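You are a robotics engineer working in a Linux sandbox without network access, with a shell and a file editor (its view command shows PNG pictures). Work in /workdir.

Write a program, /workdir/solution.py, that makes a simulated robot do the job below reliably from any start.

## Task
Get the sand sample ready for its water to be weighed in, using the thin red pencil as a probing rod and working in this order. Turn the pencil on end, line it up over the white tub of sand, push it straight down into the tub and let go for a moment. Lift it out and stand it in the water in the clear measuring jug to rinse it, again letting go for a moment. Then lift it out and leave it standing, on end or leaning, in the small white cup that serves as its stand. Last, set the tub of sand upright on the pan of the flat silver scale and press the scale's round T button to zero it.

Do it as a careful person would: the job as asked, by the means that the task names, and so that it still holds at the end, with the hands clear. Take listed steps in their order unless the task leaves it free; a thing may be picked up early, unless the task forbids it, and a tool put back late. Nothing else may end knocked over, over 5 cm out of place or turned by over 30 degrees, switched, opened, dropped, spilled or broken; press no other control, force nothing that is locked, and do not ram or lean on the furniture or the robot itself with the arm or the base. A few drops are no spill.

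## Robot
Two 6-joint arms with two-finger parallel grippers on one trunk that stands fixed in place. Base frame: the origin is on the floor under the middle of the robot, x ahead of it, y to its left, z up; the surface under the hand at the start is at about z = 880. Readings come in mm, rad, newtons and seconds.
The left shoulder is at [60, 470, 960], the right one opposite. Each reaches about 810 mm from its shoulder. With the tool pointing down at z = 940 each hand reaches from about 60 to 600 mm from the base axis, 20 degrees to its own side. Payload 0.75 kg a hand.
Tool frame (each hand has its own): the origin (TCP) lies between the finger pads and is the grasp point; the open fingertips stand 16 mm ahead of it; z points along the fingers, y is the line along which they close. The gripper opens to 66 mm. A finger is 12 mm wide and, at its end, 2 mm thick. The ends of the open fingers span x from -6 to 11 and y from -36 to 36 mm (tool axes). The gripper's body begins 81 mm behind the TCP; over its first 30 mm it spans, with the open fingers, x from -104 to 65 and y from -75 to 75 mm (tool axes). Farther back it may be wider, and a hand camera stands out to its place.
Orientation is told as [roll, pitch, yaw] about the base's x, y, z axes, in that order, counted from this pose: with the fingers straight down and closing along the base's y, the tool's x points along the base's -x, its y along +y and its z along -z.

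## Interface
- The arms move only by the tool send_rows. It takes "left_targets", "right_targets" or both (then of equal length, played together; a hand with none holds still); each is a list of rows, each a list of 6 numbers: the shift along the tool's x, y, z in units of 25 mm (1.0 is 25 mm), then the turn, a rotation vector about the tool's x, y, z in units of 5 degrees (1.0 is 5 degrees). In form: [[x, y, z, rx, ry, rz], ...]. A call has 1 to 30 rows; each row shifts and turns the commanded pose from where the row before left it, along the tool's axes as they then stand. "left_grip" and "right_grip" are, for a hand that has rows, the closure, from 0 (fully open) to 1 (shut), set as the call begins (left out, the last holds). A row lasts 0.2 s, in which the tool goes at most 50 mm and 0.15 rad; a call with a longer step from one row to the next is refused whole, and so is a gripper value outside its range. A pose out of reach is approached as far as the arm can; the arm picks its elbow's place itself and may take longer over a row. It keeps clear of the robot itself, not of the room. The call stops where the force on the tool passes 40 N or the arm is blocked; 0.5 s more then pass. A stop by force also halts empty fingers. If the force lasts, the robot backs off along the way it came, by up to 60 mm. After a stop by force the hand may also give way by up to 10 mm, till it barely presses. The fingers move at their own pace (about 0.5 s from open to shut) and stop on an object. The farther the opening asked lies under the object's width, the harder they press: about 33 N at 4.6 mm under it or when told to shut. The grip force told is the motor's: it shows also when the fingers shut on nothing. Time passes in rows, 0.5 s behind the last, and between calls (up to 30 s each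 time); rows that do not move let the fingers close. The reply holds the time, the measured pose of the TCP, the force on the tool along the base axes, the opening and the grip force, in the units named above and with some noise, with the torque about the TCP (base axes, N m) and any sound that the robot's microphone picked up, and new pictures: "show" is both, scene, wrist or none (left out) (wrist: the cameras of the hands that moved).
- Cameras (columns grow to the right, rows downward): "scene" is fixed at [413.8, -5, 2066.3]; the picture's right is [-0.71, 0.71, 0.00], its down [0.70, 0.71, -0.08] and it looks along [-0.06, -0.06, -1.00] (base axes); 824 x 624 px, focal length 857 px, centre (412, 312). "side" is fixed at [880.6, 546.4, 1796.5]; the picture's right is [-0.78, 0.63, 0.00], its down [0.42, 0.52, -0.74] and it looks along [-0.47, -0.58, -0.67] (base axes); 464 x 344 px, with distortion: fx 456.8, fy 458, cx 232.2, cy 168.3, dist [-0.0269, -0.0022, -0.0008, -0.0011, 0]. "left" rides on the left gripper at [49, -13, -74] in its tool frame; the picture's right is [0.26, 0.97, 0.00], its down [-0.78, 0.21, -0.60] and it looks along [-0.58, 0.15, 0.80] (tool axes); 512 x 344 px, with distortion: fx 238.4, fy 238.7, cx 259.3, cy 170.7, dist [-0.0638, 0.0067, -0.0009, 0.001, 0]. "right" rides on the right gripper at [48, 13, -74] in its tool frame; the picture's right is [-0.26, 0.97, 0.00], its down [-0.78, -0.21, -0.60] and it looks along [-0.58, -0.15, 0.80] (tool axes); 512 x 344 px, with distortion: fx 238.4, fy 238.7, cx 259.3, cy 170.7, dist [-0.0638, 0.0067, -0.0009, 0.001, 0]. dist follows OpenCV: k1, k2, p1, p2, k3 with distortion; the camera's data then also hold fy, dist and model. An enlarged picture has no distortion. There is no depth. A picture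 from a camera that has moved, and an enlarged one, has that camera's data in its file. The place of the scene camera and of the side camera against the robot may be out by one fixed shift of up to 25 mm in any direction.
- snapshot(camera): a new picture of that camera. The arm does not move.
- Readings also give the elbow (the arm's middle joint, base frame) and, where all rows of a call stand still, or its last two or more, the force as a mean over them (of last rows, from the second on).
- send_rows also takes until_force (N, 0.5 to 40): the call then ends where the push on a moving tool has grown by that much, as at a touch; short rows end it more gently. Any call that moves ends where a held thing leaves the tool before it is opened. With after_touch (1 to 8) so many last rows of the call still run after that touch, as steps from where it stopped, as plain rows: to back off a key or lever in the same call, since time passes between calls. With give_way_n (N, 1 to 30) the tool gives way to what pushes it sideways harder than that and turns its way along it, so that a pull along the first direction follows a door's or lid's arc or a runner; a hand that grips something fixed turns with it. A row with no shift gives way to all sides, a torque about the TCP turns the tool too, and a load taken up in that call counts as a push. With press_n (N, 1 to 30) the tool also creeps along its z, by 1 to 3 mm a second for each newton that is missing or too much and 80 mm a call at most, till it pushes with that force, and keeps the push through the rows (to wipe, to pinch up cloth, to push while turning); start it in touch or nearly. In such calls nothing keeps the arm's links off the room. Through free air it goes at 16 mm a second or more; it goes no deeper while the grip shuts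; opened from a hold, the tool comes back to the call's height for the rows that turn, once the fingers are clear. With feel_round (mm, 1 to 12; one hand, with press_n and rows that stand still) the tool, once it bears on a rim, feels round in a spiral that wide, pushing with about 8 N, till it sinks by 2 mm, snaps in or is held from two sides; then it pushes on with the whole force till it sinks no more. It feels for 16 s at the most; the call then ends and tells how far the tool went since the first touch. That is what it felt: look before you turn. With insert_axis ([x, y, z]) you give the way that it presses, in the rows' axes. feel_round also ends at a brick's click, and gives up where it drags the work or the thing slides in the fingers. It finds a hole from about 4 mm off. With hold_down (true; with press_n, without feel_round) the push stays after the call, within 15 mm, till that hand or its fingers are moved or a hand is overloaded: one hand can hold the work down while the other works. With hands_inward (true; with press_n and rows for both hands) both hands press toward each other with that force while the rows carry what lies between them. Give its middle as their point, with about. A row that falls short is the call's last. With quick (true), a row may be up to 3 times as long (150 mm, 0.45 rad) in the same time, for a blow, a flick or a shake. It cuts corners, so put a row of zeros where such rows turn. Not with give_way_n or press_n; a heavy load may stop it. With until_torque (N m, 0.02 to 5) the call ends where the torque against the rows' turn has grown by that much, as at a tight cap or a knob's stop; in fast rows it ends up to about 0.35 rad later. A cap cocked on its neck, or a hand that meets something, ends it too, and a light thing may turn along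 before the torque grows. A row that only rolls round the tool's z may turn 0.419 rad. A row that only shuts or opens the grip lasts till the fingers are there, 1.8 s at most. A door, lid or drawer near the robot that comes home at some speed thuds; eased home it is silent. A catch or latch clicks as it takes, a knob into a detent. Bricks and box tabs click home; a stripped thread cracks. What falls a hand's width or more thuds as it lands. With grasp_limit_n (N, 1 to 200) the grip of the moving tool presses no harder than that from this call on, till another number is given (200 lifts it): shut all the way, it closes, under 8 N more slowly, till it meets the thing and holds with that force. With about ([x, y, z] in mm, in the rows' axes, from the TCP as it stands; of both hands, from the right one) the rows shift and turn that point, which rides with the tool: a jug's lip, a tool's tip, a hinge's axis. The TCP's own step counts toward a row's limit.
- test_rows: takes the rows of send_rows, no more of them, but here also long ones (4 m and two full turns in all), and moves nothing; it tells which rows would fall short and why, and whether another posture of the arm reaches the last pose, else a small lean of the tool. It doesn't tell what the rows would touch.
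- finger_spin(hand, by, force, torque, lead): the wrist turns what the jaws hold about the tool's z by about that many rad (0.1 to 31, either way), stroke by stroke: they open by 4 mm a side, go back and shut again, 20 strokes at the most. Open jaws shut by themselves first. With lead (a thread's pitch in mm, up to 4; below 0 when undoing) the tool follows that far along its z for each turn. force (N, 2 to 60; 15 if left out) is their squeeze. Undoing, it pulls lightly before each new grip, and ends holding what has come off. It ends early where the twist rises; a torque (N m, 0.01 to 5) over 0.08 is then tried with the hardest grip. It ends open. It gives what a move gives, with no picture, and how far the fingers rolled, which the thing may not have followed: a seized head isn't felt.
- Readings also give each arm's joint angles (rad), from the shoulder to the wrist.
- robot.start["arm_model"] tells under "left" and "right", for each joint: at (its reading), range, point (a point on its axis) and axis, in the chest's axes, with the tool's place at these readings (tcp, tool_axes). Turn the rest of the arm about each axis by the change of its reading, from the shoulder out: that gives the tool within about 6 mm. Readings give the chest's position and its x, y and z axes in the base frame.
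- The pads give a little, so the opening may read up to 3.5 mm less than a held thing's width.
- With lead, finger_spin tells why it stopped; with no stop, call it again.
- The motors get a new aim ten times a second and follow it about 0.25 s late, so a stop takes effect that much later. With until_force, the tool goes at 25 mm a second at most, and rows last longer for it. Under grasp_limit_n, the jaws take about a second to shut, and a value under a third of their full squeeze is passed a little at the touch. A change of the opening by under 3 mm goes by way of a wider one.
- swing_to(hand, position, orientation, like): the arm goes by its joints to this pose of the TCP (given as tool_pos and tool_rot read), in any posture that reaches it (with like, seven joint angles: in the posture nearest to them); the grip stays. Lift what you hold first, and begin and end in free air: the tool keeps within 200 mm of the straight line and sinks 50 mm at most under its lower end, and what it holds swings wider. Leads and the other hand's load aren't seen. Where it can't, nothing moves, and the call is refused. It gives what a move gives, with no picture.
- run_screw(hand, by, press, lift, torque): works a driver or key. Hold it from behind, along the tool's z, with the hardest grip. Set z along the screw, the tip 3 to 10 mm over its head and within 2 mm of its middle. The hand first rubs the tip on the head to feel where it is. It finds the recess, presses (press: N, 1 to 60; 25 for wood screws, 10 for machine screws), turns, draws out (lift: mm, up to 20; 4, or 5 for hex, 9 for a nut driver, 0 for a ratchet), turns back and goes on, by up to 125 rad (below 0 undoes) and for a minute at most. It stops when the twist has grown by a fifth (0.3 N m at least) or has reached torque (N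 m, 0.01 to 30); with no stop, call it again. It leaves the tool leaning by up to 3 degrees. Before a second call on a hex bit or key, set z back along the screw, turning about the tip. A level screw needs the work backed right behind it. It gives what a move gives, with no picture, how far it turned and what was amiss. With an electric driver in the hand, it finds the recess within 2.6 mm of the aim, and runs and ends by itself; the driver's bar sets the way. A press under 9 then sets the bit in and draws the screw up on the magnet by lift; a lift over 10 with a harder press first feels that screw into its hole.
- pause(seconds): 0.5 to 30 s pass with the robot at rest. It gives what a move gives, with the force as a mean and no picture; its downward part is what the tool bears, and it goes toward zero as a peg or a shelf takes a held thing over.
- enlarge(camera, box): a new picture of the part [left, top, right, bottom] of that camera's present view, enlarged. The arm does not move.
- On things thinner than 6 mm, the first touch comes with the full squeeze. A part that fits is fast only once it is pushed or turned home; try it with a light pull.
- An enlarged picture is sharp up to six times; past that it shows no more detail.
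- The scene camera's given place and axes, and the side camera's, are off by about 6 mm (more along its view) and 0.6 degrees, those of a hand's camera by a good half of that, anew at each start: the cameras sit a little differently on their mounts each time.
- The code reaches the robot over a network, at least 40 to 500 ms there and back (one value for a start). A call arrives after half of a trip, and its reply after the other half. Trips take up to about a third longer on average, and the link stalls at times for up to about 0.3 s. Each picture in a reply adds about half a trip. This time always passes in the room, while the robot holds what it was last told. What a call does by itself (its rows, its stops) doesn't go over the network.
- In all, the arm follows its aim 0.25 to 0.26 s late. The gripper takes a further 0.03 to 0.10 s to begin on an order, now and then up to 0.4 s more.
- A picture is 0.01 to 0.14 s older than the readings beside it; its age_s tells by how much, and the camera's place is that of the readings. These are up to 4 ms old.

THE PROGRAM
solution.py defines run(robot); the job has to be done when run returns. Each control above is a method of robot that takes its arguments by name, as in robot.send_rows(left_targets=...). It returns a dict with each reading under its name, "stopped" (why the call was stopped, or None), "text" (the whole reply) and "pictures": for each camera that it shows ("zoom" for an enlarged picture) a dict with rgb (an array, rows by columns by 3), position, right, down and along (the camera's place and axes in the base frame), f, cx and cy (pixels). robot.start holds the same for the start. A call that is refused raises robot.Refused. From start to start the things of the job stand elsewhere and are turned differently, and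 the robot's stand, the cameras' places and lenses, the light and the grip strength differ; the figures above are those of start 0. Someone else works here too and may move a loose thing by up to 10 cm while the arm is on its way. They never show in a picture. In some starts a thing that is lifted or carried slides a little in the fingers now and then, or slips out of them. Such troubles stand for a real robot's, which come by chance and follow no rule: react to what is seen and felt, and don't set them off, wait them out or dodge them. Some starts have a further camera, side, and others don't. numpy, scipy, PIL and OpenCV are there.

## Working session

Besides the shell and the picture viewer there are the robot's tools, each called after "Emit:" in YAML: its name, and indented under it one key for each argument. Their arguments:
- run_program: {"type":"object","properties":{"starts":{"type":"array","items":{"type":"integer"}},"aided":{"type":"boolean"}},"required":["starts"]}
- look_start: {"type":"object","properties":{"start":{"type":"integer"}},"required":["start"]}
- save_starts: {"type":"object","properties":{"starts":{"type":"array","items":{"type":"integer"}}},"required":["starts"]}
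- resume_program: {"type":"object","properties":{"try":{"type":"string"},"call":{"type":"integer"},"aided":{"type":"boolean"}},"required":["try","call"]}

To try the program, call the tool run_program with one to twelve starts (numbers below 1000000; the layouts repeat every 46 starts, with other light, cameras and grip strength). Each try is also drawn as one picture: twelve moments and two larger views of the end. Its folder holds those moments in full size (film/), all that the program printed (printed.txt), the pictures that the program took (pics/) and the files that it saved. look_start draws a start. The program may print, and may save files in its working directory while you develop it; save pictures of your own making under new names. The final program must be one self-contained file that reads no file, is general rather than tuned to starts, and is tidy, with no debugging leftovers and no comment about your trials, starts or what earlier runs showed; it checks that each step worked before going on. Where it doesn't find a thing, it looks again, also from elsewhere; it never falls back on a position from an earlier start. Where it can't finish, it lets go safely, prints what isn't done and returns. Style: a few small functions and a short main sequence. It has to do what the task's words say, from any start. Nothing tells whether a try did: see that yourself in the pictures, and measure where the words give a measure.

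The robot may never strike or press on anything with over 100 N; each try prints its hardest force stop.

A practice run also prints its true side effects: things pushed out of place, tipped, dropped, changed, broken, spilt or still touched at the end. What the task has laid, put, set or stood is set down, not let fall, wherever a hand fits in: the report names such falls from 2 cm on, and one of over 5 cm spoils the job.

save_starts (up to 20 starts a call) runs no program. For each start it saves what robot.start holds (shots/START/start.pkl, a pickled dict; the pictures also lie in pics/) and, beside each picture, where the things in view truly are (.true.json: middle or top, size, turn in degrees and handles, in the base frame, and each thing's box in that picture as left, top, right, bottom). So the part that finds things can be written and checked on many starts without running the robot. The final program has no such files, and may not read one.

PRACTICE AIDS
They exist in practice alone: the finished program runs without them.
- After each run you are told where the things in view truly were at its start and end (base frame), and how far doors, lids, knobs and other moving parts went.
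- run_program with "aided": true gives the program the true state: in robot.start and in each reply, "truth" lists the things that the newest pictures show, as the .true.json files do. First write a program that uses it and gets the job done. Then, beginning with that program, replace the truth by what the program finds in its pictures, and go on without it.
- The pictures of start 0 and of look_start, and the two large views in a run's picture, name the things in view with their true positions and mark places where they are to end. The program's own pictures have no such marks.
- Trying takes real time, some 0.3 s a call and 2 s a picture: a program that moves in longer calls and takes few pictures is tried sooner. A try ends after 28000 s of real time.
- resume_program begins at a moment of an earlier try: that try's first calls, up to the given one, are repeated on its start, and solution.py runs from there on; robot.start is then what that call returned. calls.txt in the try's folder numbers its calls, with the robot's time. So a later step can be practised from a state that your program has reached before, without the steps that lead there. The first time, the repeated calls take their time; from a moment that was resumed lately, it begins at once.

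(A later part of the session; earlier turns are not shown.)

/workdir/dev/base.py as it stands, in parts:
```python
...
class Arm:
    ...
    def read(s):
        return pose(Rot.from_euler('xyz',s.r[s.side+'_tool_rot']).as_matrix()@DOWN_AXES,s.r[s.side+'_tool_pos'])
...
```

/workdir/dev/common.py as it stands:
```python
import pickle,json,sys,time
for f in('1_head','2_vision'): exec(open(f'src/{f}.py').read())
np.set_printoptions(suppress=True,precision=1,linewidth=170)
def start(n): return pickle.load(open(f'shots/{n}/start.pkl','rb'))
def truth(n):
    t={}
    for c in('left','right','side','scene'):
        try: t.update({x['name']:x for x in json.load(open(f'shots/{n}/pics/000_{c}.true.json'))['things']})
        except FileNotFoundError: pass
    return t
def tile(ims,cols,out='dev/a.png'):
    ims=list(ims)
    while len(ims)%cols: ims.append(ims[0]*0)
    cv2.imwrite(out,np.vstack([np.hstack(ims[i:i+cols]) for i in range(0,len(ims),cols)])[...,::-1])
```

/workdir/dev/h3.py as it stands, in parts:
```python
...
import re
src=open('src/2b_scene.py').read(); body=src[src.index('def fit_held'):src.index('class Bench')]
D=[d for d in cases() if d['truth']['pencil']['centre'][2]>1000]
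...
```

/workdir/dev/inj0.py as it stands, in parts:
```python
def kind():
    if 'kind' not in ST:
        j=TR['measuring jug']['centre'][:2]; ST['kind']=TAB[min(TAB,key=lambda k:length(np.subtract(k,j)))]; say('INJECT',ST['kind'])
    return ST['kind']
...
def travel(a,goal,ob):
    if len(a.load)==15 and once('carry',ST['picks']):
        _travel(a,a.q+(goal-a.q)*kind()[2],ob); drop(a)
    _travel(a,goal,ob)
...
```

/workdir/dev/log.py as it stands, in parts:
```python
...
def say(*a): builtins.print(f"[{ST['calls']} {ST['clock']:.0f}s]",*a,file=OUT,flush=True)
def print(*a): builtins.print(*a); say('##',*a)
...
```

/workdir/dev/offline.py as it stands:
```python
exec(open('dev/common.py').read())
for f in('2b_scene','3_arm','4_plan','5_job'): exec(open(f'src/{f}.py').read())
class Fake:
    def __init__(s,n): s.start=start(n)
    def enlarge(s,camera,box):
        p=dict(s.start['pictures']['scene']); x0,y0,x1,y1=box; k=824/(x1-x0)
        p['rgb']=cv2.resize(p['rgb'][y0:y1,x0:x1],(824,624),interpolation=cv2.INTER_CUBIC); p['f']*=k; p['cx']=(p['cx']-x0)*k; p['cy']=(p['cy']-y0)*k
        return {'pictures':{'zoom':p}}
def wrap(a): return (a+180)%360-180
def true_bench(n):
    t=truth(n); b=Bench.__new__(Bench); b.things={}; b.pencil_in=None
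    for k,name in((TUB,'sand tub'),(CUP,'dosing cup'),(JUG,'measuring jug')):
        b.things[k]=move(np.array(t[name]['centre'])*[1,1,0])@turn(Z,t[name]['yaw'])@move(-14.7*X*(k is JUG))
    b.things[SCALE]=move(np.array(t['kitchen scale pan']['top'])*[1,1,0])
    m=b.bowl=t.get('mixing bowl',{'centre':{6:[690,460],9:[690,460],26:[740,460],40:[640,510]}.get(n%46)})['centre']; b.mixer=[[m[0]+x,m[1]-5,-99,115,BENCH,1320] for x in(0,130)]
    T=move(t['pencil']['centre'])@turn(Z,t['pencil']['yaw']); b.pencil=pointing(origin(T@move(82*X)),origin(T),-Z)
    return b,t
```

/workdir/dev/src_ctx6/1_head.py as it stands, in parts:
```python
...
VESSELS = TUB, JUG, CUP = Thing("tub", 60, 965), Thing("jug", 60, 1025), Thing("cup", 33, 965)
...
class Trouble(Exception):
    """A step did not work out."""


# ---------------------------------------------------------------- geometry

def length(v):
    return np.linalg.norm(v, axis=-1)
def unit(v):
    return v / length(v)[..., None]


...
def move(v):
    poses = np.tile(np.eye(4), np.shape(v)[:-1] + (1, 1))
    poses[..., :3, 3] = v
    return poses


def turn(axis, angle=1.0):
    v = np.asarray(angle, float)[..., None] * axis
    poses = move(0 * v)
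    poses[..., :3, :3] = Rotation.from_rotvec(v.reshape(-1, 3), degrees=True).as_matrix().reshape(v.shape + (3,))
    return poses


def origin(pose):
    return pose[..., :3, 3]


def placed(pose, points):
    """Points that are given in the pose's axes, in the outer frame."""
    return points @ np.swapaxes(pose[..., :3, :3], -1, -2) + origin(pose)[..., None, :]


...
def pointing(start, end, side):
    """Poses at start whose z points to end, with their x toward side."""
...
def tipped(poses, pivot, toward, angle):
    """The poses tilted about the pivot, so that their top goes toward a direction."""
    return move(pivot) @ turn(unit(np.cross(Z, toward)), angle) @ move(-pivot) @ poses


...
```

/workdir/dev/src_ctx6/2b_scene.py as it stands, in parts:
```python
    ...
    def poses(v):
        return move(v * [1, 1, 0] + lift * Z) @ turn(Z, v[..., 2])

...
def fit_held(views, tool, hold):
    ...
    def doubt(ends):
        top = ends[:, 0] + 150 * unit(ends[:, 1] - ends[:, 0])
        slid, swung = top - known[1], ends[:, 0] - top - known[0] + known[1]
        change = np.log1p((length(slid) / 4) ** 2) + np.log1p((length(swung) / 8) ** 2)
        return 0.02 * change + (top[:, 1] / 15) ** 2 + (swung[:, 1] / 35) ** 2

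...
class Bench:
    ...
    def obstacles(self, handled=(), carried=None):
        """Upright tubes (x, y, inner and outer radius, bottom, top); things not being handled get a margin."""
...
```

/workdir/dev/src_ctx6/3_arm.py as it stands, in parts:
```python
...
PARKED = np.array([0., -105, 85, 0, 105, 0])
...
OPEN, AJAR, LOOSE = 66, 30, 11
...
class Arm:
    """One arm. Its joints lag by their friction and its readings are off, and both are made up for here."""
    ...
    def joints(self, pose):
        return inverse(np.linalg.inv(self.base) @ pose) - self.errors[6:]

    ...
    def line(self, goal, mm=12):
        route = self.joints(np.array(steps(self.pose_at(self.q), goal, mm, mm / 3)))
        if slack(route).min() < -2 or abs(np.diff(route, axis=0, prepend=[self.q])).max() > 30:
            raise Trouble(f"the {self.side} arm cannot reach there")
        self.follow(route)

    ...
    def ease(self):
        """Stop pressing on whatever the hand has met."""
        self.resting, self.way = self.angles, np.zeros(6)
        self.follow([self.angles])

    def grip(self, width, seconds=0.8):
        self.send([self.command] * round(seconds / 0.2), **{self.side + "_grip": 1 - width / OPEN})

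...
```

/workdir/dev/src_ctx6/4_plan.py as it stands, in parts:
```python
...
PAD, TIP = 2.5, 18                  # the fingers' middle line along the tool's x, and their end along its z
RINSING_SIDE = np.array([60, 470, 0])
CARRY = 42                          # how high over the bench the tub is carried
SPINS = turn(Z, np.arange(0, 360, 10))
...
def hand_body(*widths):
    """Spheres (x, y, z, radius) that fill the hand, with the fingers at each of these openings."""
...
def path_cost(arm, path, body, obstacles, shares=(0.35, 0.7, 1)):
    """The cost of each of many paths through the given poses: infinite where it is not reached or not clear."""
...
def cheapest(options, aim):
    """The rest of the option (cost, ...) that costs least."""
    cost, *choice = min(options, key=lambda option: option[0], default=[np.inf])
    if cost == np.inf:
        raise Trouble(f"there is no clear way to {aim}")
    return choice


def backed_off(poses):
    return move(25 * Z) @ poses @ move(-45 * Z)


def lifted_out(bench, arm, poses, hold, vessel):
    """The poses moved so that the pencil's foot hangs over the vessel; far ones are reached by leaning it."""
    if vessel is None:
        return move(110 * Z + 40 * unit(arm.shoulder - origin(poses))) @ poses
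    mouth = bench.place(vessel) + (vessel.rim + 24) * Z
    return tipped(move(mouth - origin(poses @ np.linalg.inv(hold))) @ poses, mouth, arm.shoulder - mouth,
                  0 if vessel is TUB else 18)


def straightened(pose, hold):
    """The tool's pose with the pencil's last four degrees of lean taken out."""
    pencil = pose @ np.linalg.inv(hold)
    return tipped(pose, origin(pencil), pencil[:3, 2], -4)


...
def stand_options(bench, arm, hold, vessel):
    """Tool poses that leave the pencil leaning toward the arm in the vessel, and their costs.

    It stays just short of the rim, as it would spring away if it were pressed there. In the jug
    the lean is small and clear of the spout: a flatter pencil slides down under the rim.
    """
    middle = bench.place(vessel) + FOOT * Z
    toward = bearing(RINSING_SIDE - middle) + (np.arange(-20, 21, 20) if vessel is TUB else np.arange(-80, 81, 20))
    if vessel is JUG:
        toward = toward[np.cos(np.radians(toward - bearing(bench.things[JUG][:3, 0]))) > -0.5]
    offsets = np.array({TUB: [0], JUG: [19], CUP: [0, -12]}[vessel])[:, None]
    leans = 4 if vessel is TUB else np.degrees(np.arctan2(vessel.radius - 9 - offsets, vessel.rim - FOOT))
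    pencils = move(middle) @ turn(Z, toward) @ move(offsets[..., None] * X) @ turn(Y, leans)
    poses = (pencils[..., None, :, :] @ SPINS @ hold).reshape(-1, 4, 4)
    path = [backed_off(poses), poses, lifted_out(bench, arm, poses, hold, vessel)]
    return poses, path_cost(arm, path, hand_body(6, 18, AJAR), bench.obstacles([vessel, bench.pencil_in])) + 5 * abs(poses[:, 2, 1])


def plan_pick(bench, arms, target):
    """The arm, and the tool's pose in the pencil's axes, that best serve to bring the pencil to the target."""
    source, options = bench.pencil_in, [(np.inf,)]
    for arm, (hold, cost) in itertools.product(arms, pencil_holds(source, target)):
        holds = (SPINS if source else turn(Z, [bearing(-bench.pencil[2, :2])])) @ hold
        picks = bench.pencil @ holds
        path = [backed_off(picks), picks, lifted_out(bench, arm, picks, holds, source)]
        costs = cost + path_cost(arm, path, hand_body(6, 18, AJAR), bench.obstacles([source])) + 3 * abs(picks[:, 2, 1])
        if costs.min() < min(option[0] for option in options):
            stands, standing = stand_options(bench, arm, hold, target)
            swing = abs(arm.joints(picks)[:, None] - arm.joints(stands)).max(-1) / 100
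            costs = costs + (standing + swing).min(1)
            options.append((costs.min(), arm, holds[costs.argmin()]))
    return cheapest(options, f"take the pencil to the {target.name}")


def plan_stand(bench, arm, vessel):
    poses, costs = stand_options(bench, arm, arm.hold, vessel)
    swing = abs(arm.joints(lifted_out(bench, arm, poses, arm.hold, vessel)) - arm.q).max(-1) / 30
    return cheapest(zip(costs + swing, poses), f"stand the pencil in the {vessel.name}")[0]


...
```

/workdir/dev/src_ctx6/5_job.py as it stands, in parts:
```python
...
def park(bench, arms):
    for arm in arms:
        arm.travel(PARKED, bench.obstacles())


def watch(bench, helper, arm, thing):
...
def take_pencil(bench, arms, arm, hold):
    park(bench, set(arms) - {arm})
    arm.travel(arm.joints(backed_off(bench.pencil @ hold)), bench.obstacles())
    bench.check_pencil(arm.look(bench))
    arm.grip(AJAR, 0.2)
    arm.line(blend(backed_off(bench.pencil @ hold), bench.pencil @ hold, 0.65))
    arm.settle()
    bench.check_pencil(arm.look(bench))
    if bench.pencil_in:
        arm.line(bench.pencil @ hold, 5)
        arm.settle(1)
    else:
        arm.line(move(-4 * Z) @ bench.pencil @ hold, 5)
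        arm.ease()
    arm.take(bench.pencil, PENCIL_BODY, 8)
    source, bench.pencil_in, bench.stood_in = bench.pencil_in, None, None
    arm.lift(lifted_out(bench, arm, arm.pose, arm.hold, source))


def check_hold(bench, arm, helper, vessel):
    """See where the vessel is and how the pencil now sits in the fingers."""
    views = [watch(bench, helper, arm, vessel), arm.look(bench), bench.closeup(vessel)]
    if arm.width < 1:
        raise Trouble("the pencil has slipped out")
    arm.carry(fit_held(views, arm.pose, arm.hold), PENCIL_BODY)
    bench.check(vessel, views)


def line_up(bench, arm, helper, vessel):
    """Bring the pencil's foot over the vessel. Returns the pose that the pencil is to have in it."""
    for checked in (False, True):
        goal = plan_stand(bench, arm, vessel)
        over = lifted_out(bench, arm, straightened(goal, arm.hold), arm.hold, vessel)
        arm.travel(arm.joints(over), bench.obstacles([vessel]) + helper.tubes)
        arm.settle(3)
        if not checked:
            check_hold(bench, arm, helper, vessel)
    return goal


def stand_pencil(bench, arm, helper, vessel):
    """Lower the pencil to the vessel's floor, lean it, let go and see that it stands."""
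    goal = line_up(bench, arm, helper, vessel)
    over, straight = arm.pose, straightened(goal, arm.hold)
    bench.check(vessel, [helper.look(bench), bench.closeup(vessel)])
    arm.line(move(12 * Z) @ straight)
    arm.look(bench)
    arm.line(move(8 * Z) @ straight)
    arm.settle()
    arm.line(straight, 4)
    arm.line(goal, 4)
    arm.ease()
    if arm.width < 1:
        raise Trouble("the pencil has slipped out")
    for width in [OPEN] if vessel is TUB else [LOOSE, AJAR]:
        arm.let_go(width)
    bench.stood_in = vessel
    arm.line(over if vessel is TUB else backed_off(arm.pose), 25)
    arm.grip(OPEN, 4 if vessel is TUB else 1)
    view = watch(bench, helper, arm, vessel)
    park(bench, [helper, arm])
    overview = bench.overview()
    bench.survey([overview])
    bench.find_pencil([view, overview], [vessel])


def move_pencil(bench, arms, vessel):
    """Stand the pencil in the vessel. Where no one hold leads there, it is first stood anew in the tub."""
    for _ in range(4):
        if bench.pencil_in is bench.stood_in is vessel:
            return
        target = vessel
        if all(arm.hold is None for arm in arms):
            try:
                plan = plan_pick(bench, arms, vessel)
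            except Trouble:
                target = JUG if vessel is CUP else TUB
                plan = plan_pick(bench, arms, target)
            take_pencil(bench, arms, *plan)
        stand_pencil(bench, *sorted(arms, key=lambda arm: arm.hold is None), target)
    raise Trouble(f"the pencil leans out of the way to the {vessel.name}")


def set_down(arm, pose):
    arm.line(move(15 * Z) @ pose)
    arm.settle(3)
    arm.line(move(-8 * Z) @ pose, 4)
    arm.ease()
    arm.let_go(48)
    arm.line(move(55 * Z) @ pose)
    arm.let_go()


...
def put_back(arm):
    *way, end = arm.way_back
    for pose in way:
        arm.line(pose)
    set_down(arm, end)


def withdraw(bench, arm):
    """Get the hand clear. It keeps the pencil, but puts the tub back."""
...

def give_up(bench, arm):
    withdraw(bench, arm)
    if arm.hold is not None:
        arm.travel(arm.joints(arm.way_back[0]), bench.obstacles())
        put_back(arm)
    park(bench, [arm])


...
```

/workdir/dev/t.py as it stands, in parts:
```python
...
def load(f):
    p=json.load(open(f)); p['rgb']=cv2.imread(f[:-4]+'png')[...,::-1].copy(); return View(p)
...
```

```bash
cd /workdir; python3 - <<'E'
import re
def sub(f,a,b):
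    s=open(f).read(); assert s.count(a)==1,(f,a,s.count(a)); open(f,'w').write(s.replace(a,b))
sub('src/2b_scene.py','0.02 * change','0.04 * change')
sub('src/4_plan.py','''    if vessel is None:
        return move(110 * Z + 40 * unit(arm.shoulder - origin(poses))) @ poses
''','''    if vessel is None:
        inward = np.clip([OVER_BENCH, arm.shoulder[1], 0] - origin(poses), -25, 25) * [1, 1, 0]
        return move(110 * Z + inward) @ poses
''')
sub('src/4_plan.py','''CARRY = 42  ''','''OVER_BENCH = 370                    # an x that is well clear of the bench's near edge
CARRY = 42  ''')
sub('src/4_plan.py','''def straightened(pose, hold):
    """The tool's pose with the pencil's last four degrees of lean taken out."""
    pencil = pose @ np.linalg.inv(hold)
    return tipped(pose, origin(pencil), pencil[:3, 2], -4)
''','''def straightened(poses, hold):
    """The tool's poses with the pencil's last four degrees of lean taken out."""
    pencils = poses @ np.linalg.inv(hold)
    return tipped(poses, origin(pencils), pencils[..., :3, 2], -4)
''')
sub('src/4_plan.py','''    path = [backed_off(poses), poses, lifted_out(bench, arm, poses, hold, vessel)]
    return poses, path_cost(arm, path, hand_body(6, 18, AJAR), bench.obstacles([vessel, bench.pencil_in])) + 5 * abs(poses[:, 2, 1])
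''','''    straight = move(12 * Z) @ straightened(poses, hold)
    path = [backed_off(poses), poses, straight, lifted_out(bench, arm, straight, hold, vessel)]
    costs = path_cost(arm, path, hand_body(6, 18, AJAR), bench.obstacles([vessel, bench.pencil_in]))
    return poses, costs + 5 * abs(poses[:, 2, 1])
''')
sub('src/4_plan.py','''        costs = cost + path_cost(arm, path, hand_body(6, 18, AJAR), bench.obstacles([source])) + 3 * abs(picks[:, 2, 1])
''','''        costs = cost + path_cost(arm, path, hand_body(6, 18, AJAR), bench.obstacles([source]))
        costs += 3 * abs(picks[:, 2, 1]) + np.maximum(65 - arm.joints(picks)[:, 2], 0) / 10
''')
sub('src/5_job.py','''    else:
        arm.line(move(-4 * Z) @ bench.pencil @ hold, 5)
        arm.ease()
''','''    else:
        arm.touch_down(bench.pencil @ hold)
''')
sub('src/3_arm.py','''    def grip(self, width''','''    def touch_down(self, pose):
        """Sink to a pose in which the fingertips meet the bench, aiming lower while the hand stays above it."""
        for depth in (4, 7, 10):
            self.line(move(-depth * Z) @ pose, 5)
            if origin(self.pose)[2] < origin(pose)[2] + 0.5:
                break
        self.ease()

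    def grip(self, width''')
E
python3 - <<'E'
import pickle,numpy as np
s=pickle.load(open('/workdir/shots/0/start.pkl','rb'))['arm_model']['left']
print({k:np.degrees(v).round().tolist() for k,v in s.items() if k in('at','range')})
E
grep -h "ease at" runs/02[3578]*/out.txt | grep -v lean | grep -v "\.0\]$" | sed 's/.*short//' | tr -d '[],' | awk '{printf "%s/%s ", $3,$7}'; (python3 dev/o1.py "range(0,23)" > dev/o1c.txt & python3 dev/o1.py "range(23,46)" > dev/o1d.txt; wait); cat dev/o1c.txt dev/o1d.txt | cut -d'|' -f1-3
```

```text
{'at': [0.0, -19.0, 0.0, 91.0, -0.0, 109.0, 0.0], 'range': [[-175.0, 175.0], [-104.0, 70.0], [0.0, 0.0], [2.0, 178.0], [-175.0, 175.0], [-105.0, 126.0], [-175.0, 175.0]]}
2.3/15.2 3.5/16.0 3.2/12.0 2.5/21.0 3.8/19.8 3.3/16.7 3.1/10.8 3.4/15.4 3.3/19.9 3.5/14.5 2.5/13.2 3.4/16.3 3./14.4 3.9/16.8 3./17.2 2.5/11.9 4./13.4 3.1/13.4 2.9/17.9 3.6/11.0 4.4/18.8 3.4/12.2 2.8/9.8 3.7/13.9 3.6/20.4 2.6/13.5 3.4/17.7 1.8/10.8 2.8/7.4 2.3/17.1 2.6/12.3 4.2/15.8 3.7/16.9 2.6/14.0 2.5/14.3 3./17.1 2.8/13.9 3.7/25.3 2.2/10.2 2.8/18.8 4./12.3 8.4/5.9 3.2/3.7 4.1/13.4 3./16.8 0 l al78u s141 t11>81 c3.4 | l al45u s159 t78>58 c4.4 | l al60u s159 t63>84 c4.2 
1 l al78u s141 t11>81 c3.1 | l al45u s159 t77>56 c6.9 | l al45u s159 t46>62 c2.8 
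2 l al90d s140 t0>93 c2.9 | l al45u s159 t78>57 c5.6 | l al29u s160 t43>46 c2.6 
3 l al78u s141 t11>81 c2.6 | l al45u s159 t78>58 c4.4 | l al45u s159 t58>61 c3.2 
4 l al78u s141 t11>81 c2.8 | l al45u s159 t77>58 c4.6 | l al45u s159 t58>61 c3.2 
5 l al78u s141 t11>81 c3.1 | l al45u s159 t77>58 c4.4 | l al45u s159 t58>62 c2.5 
6 l al78u s141 t11>81 c2.9 | l al45u s159 t77>57 c4.4 | l al45u s159 t48>69 c3.6 
7 l al78u s141 t11>81 c2.6 | l al45u s159 t77>58 c4.5 | l al45u s159 t58>58 c4.0 
8 l al78u s141 t11>81 c2.6 | l al45u s159 t78>58 c5.0 | l al45u s159 t58>62 c2.5 
9 l al102d s127 t11>105 c5.6 | l al45u s159 t78>46 c7.9 | l al60u s159 t58>77 c2.4 
10 l al90d s140 t0>93 c3.1 | l al45u s159 t77>58 c5.2 | l al60u s159 t73>77 c2.5 
11 l al78u s141 t11>81 c2.7 | l al45u s159 t77>58 c4.9 | l al45u s159 t58>69 c2.6 
12 r al78u s141 t11>74 c2.4 | l al45u s159 t78>48 c5.5 | l al60u s159 t70>77 c2.7 
13 l al78u s141 t11>80 c2.9 | l al45u s159 t77>55 c6.1 | l al45u s159 t55>62 c2.7 
14 l al78u s141 t11>81 c3.4 | l al45u s159 t77>46 c7.2 | l al60u s159 t60>76 c3.7 
15 l al78u s141 t11>81 c2.6 | l al45u s159 t43>58 c4.4 | l al29u s160 t43>54 c2.8 
16 l al90u s140 t0>93 c2.9 | l al45u s159 t63>58 c4.4 | l al45u s159 t58>62 c2.6 
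17 l al78u s141 t11>81 c2.7 | l al45u s159 t49>58 c4.4 | l al45u s159 t58>62 c2.5 
18 l al78u s141 t11>81 c3.0 | l al45u s159 t77>58 c4.5 | l al45u s159 t58>62 c2.5 
19 l al78u s141 t11>81 c2.6 | l al45u s159 t77>58 c4.7 | l al45u s159 t58>62 c2.4 
20 l al90u s140 t0>92 c3.1 | l al45u s159 t77>58 c4.4 | l al45u s159 t58>62 c2.5 
21 l al102d s139 t12>105 c4.1 | l al45u s159 t77>58 c5.5 | l al60u s159 t72>76 c3.4 
22 l al78u s141 t11>81 c3.1 | l al45u s159 t77>52 c5.5 | l al60u s159 t72>76 c3.4 
23 l al78u s141 t11>81 c2.5 | l al45u s159 t43>58 c4.5 | l al45u s159 t58>62 c2.8 
24 l al102d s139 t12>105 c3.9 | l al45u s159 t78>50 c8.0 | l al60u s159 t63>77 c2.5 
25 l al90d s140 t0>93 c3.1 | l al45u s159 t77>58 c4.4 | l al45u s159 t58>62 c2.7 
26 l al78u s141 t11>81 c3.0 | l al45u s159 t77>57 c5.5 | l al45u s159 t57>62 c2.5 
27 l al78u s141 t11>81 c2.8 | l al45u s159 t77>46 c5.4 | l al29u s160 t42>45 c3.5 
28 l al78u s141 t11>81 c2.7 | l al45u s159 t77>50 c6.1 | l al45u s159 t57>62 c2.5 
29 l al78u s141 t11>81 c3.0 | l al45u s159 t77>58 c4.7 | l al45u s159 t58>61 c3.2 
30 l al102d s139 t12>105 c4.8 | l al45u s159 t78>58 c4.4 | r al60u s159 t71>76 c3.3 
31 l al78d s141 t11>81 c2.7 | l al45u s159 t49>58 c4.4 | l al45u s159 t58>62 c2.6 
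32 l al78u s141 t11>81 c2.8 | l al45u s159 t77>58 c4.4 | l al45u s159 t58>62 c2.6 
33 l al78u s141 t11>81 c3.1 | l al45u s159 t77>58 c4.4 | l al45u s159 t58>69 c4.2 
34 l al90u s140 t0>92 c3.1 | l al45u s159 t77>55 c5.7 | l al45u s159 t55>62 c2.5 
35 l al78u s141 t11>81 c3.0 | l al45u s159 t77>58 c4.8 | l al45u s159 t58>69 c4.3 
36 l al78u s141 t11>81 c2.6 | l al45u s159 t78>58 c4.4 | l al45u s159 t58>62 c2.8 
37 l al78u s141 t11>81 c2.7 | l al45u s159 t49>58 c4.4 | l al45u s159 t58>61 c3.2 
38 l al90u s150 t0>94 c5.7 | l al60u s159 t93>72 c5.6 | l al60u s159 t72>84 c4.1 
39 l al78u s141 t11>81 c3.1 | l al45u s159 t77>58 c4.7 | l al45u s159 t58>61 c3.4 
40 l al78u s141 t11>81 c2.8 | l al45u s159 t77>58 c4.4 | l al45u s159 t58>61 c3.2 
41 l al78u s141 t11>81 c3.0 | l al45u s159 t77>55 c6.7 | l al60u s159 t68>77 c2.5 
42 l al78u s141 t11>81 c2.8 | l al45u s159 t77>44 c6.9 | l al45u s159 t44>62 c2.6 
43 l al102u s149 t11>103 c5.3 | l al45u s159 t77>58 c4.4 | l al45u s159 t58>69 c3.2 
44 l al78u s141 t11>81 c2.9 | l al45u s159 t77>58 c4.4 | l al45u s159 t58>69 c3.2 
45 l al78u s141 t11>81 c2.6 | l al45u s159 t78>54 c5.5 | l al45u s159 t58>60 c2.6 
```

```bash
cd /workdir; cat > dev/p2.py <<'E'
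exec(open('dev/offline.py').read())
from collections import Counter
bad=Counter(); tot=Counter()
for n in eval(sys.argv[1]):
    b,t=true_bench(n); f=Fake(n); arms=[Arm(f,s) for s in('left','right')]
    for a in arms: a.q=PARKED
    for v in VESSELS:
        a,h=plan_pick(b,arms,v); a.q=a.joints(lifted_out(b,a,b.pencil@h,h,b.pencil_in)); a.hold=h; b.pencil_in=None
        g=plan_stand(b,a,v); P=g@np.linalg.inv(h)
        s=placed(h,np.array([[PAD,0,9]]))[0,2]
        for sw,sl in ((-25,0),(-12,0),(-6,0),(6,0),(12,0),(25,0),(0,-8),(0,-4),(0,6)):
            h2=move((s+sl)*Z)@turn(Y,sw)@move(-s*Z)@h
            tot[v.name,sw,sl]+=1; bad[v.name,sw,sl]+=not np.isfinite(stand_options(b,a,h2,v)[1].min())
        if v is TUB: P=tipped(P,origin(P),P[:3,2],30)
        b.pencil,b.pencil_in=pointing(origin(P),origin(P@move(Z)),-Z),v
print({k:f'{bad[k]}/{tot[k]}' for k in tot if bad[k]})
E
(python3 dev/p2.py "range(0,46,3)" & python3 dev/p2.py "range(1,46,3)"; wait)
```

```text
{('tub', -25, 0): '11/15', ('tub', -12, 0): '1/15', ('tub', -6, 0): '1/15', ('jug', -25, 0): '2/15', ('jug', 0, -8): '15/15'}
{('tub', -25, 0): '11/16', ('tub', -12, 0): '4/16', ('jug', -25, 0): '5/16', ('jug', -12, 0): '1/16', ('jug', 0, -8): '16/16', ('cup', -25, 0): '1/16'}
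```

```bash
cd /workdir; for r in 023_start12 025_start14 027_start24; do echo == $r; grep -A30 -m1 "TUB " runs/$r/out.txt | grep -v "learn\|check\|watch\|grip left\|survey" | cut -c1-130 | head -12; done; echo; python3 dev/sum.py 02[3578] | tr -d '\n' | sed 's/02[0-9]_start/\n/g' | sed 's/ yaw.*| TUB/ TUB/' | cut -c1-70 | paste - - 
```

```text
== 023_start12
[145 300s] TUB right tilt 45 side 0 short [0. 0. 0.]
[148 312s]   grip right 44 -> 44.0 tcp [ 386.  -169.5  998.5]
[156 328s]   settle [-1.2 -0.1 -0.6] w 44.0
[160 332s]    truth moved sand tub [417.0, -129.0, 923.0] -> [421.0, -132.0, 924.0]
[160 334s]   grip right 0 -> 4.4 tcp [ 387.  -171.8  959.2]
[160 334s]   hold [-15.6 -54.9 959.2] al 45 ytilt -7.0 w 4.4
[161 336s]   settle [-0.3 -3.9 -0.3] w 0.0
[162 337s]    STOP stopped in row 1 (right hand): the held thing left the tool; the commanded pose is now the measured one
[162 337s] ## While setting the tub on the scale: the right arm stopped: stopped in row 1 (right hand): the held thing left the to
[164 340s]   grip right 30.0 -> 30.1 tcp [ 384.7 -172.  1000.3]
[166 343s]   grip right 66 -> 66.0 tcp [ 354.8 -164.6 1059.2]
[172 351s]   fit_pencil 0.55 [0.58] c[450.6  39.5 884. ] lean 90 az 166 | err [  3.    9.3 -75. ] true lean 27 az 178 lo 882
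== 025_start14
[165 347s] TUB right tilt 35 side 0 short [0. 0. 0.]
[168 364s]   grip right 48 -> 48.1 tcp [ 307.2 -191.  1005. ]
[175 381s]   settle [ 0.1 -0.6 -0.9] w 48.1
[179 388s]   grip right 0 -> 5.4 tcp [ 305.2 -193.4  951.8]
[179 388s]   hold [-14.2 -51.4 951.8] al 35 ytilt -6.5 w 5.4
[181 390s]   settle [ 0.5 -0.6  2.2] w 0.1
[182 391s]    STOP stopped in row 1 (right hand): the held thing left the tool; the commanded pose is now the measured one
[182 391s] ## While setting the tub on the scale: the right arm stopped: stopped in row 1 (right hand): the held thing left the to
[185 396s]   grip right 30.0 -> 30.0 tcp [ 306.7 -194.7  998.6]
[187 400s]   grip right 66 -> 66.0 tcp [ 291.5 -192.5 1062.2]
[193 408s]   fit_pencil 0.30 [0.32] c[ 315.6 -324.5  884. ] lean 90 az 96 | err [-253.4 -316.2  -75. ] true lean 29 az 156 lo 883
[193 408s]   fit_pencil 0.18 [0.19] c[ 342.  -185.7  954.1] lean 36 az -117 | err [-226.2 -178.1   -4.9] true lean 29 az 156 lo 88
== 027_start24
[152 313s] TUB right tilt 45 side 0 short [-0.  0. -0.]
[155 329s]   grip right 48 -> 47.8 tcp [ 312.6 -114.1 1002.6]
[163 343s]   settle [-0.7  0.2  0.3] w 47.8
[167 350s]   grip right 0 -> 8.4 tcp [ 313.6 -112.2  951.7]
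[167 350s]   hold [ -0.2 -53.7 951.7] al 45 ytilt -7.1 w 8.4
[168 352s]   settle [-2.5  0.6  0.3] w 0.2
[169 353s]    STOP stopped in row 1 (right hand): the held thing left the tool; the commanded pose is now the measured one
[169 353s] ## While setting the tub on the scale: the right arm stopped: stopped in row 1 (right hand): the held thing left the to
[172 357s]   grip right 30.0 -> 30.0 tcp [ 311.8 -112.5  994.8]
[174 360s]   grip right 66 -> 65.7 tcp [ 293.9 -111.4 1058.8]
[180 369s]   fit_pencil 0.23 [0.25] c[ 336.3 -255.9  884. ] lean 90 az -91 | err [-188.4 -368.1  -75. ] true lean 29 az -175 lo 88
[180 369s]   fit_pencil 0.26 [0.25] c[332.  -88.  946.9] lean 42 az -79 | err [-192.7 -200.3  -12.1] true lean 29 az -175 lo 883

	0 yaw-1 mx[-11.8 -1.8] | tub L a78 u s141 t12 w6.6 e12,-0 lo884 rest44
3 TUB right tilt 35 side 0 <147:sand tub 8> w3.7 lo896 w0.1 z0.99 lear	4 TUB right tilt 45 side 0 w5.9 lo897 w0.0 z0.97 learnmax3 nomatch0 [1
5 TUB right tilt 35 side 0 <178:sand tub 7> w4.3 lo896 <189:sand tub 6	6 TUB right tilt 55 side 0 w9.8 lo890 <167:sand tub 11> w0.0 z1.00 lea
7 yaw+0 mx[-12.9 -4.2] | tub L a78 u s141 t11 w6.7 e1,-1 lo884 rest32@	8 TUB right tilt 35 side 0 <149:sand tub 4> w5.2 lo896 <160:sand tub 4
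10 TUB right tilt 35 side 0 w3.5 lo897 w0.0 z0.99 learnmax3 nomatch2 [	11 TUB right tilt 35 side 0 <145:sand tub 7> w4.8 lo897 w0.0 z0.99 lea
12 TUB right tilt 45 side 0 <186:sand tub 4> w4.1 lo898 w0.0 z0.99 lea	13 TUB right tilt 45 side 0 <159:sand tub 3> w8.3 lo896 <170:sand tub 
14 TUB right tilt 35 side 0 w5.2 lo897 w0.1 z0.99 learnmax6 nomatch0 [	15 TUB right tilt 35 side -60 <154:sand tub 5> w5.0 lo898 w0.0 z0.98 l
16 TUB right tilt 35 side 0 <166:sand tub 3> w6.6 lo897 w0.0 z0.99 lea	17 TUB right tilt 35 side 0 <157:sand tub 5> w4.4 lo895 <167:sand tub 
18 TUB right tilt 35 side 0 <164:sand tub 5> w6.1 lo896 <174:sand tub 	19 TUB right tilt 55 side 0 <163:sand tub 6> w13.3 lo896 <174:sand tub
20 TUB right tilt 35 side 0 <154:sand tub 8> w3.7 lo897 <165:sand tub 	21 TUB right tilt 35 side 0 w7.1 lo897 <175:sand tub 4> w0.1 z0.98 lea
22 yaw+0 | tub L a78 u s141 t12 w6.5 e1,-1 lo884 rest31@98 e2 | jug L 	23 TUB right tilt 45 side 0 <165:sand tub 6> w9.6 lo896 <176:sand tub 
24 TUB right tilt 45 side 0 <195:sand tub 4> w8.3 lo892 <205:sand tub 	25 TUB right tilt 35 side 0 <162:sand tub 10> w4.1 lo895 <173:sand tub
26 TUB right tilt 45 side 0 <165:sand tub 6> w7.6 lo896 <177:sand tub 	27 TUB right tilt 35 side 0 <170:sand tub 9> w3.9 lo896 <181:sand tub 
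28 TUB right tilt 55 side 0 <167:sand tub 6> w13.2 lo898 w0.0 z0.99 le	29 TUB right tilt 35 side 0 <156:sand tub 6> w5.6 lo896 w0.3 z1.00 lea
31 TUB right tilt 35 side 0 <161:sand tub 11> w3.6 lo896 <172:sand tub	32 TUB right tilt 21 side 0 w3.2 lo897 w0.0 z1.00 learnmax4 nomatch0 [
33 TUB right tilt 35 side 0 <156:sand tub 9> w4.1 lo896 <168:sand tub 	34 TUB right tilt 35 side 0 <162:sand tub 8> w5.3 lo898 w0.0 z1.00 lea
35 TUB right tilt 35 side 0 <167:sand tub 8> w3.5 lo896 <176:sand tub 	36 TUB right tilt 35 side 0 <191:sand tub 6> w3.8 lo895 <202:sand tub 
37 TUB right tilt 35 side 0 <189:sand tub 3> w6.3 lo897 w0.0 z1.00 lea	38 TUB right tilt 45 side 0 <204:sand tub 3> w7.3 lo896 <214:sand tub 
39 TUB right tilt 35 side 0 <197:sand tub 8> w5.1 lo897 w0.1 z0.99 lea	40 yaw+1 mx[-10.9 -4. ] | tub L a78 u s141 t12 w6.9 e0,-2 lo884 rest34
41 TUB right tilt 55 side 0 <197:sand tub 3> w13.3 lo897 w0.0 z0.98 le	42 TUB right tilt 35 side 0 <177:sand tub 8> w4.9 lo896 <189:sand tub 
43 TUB right tilt 35 side 0 <178:sand tub 9> w3.6 lo896 <189:sand tub 	44 yaw-2 mx[-11. -0.3] | tub R a65 u s143 t24 w0.0    !![36] ## While 
45 TUB right tilt 45 side -120 w9.1 lo894 <178:sand tub 7> w0.1 z0.99 	
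```

```bash
cd /workdir; python3 - <<'E'
def sub(f,a,b):
    s=open(f).read(); assert s.count(a)==1,(f,a,s.count(a)); open(f,'w').write(s.replace(a,b))
sub('src/1_head.py','''    """A step did not work out."""
''','''    """A step did not work out."""


class NoWay(Trouble):
    """No move could be planned for a step."""
''')
sub('src/4_plan.py','raise Trouble(f"there is no clear way','raise NoWay(f"there is no clear way')
sub('src/4_plan.py','''cheapest(options, f"take the pencil to the {target.name}")''','''cheapest(options, "take the pencil")''')
sub('src/5_job.py','''    """Bring the pencil's foot over the vessel. Returns the pose that the pencil is to have in it."""''','''    """Bring the pencil's foot over the vessel. Returns the hand's pose there, and its goal in the vessel."""''')
sub('src/5_job.py','''            check_hold(bench, arm, helper, vessel)
    return goal
''','''            check_hold(bench, arm, helper, vessel)
    return over, goal
''')
sub('src/5_job.py','''    goal = line_up(bench, arm, helper, vessel)
    over, straight = arm.pose, straightened(goal, arm.hold)
''','''    over, goal = line_up(bench, arm, helper, vessel)
    straight = straightened(goal, arm.hold)
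''')
s=open('src/5_job.py').read()
a=s.index('def move_pencil'); b=s.index('def set_down')
s=s[:a]+'''def bring_pencil(bench, arms, vessel):
    if all(arm.hold is None for arm in arms):
        take_pencil(bench, arms, *plan_pick(bench, arms, vessel))
    stand_pencil(bench, *sorted(arms, key=lambda arm: arm.hold is None), vessel)


def move_pencil(bench, arms, vessel):
    """Stand the pencil in the vessel. Where no hold leads there, it goes back one place, to be taken anew."""
    for _ in range(4):
        if bench.pencil_in is bench.stood_in is vessel:
            return
        try:
            bring_pencil(bench, arms, vessel)
        except NoWay:
            if vessel is TUB:
                empty_hands(bench, arms)
                raise
            bring_pencil(bench, arms, JUG if vessel is CUP else TUB)
    raise Trouble(f"the pencil leans out of the way to the {vessel.name}")


'''+s[b:]
s=s.replace('''def give_up(bench, arm):
    withdraw(bench, arm)
    if arm.hold is not None:
        arm.travel(arm.joints(arm.way_back[0]), bench.obstacles())
        put_back(arm)
    park(bench, [arm])
''','''def empty_hands(bench, arms):
    """Put what the hands hold back where it was taken, and park them."""
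    for arm in arms:
        with suppress(Trouble, arm.robot.Refused):
            withdraw(bench, arm)
            if arm.hold is not None:
                arm.travel(arm.joints(arm.way_back[0]), bench.obstacles())
                put_back(arm)
            park(bench, [arm])
''').replace('''        for arm in arms:
            with suppress(Trouble, robot.Refused):
                give_up(bench, arm)
''','''        empty_hands(bench, arms)
''')
open('src/5_job.py','w').write(s)
E
cat dev/mkinj.py
cat >> dev/inj0.py <<'E'
_ps=plan_stand
def plan_stand(b,a,v):
    if kind()[:2]==('noway',v.name):
        ST['nw']=ST.get('nw',0)+1
        if ST['nw']==2: say('## While injecting noway'); raise NoWay('injected')
    return _ps(b,a,v)
E
python3 dev/mkinj.py "{44:('stale','cup',(-60,40)),0:('stale2','tub',(-20,75)),38:('none',),9:('noway','tub'),30:('noway','jug'),7:('noway','cup'),1:('none',),2:('none',),43:('none',),24:('none',)}"; LC_ALL=C ./build.sh dev/log.py dev/inj.py
```

```text
exec(open('dev/common.py').read())
plan=eval(sys.argv[1])
tab={tuple(truth(n%46)['measuring jug']['centre'][:2]):k for n,k in plan.items()}
open('dev/inj.py','w').write(f'''
TAB={tab!r}
'''+open('dev/inj0.py').read())
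1258 solution.py
```

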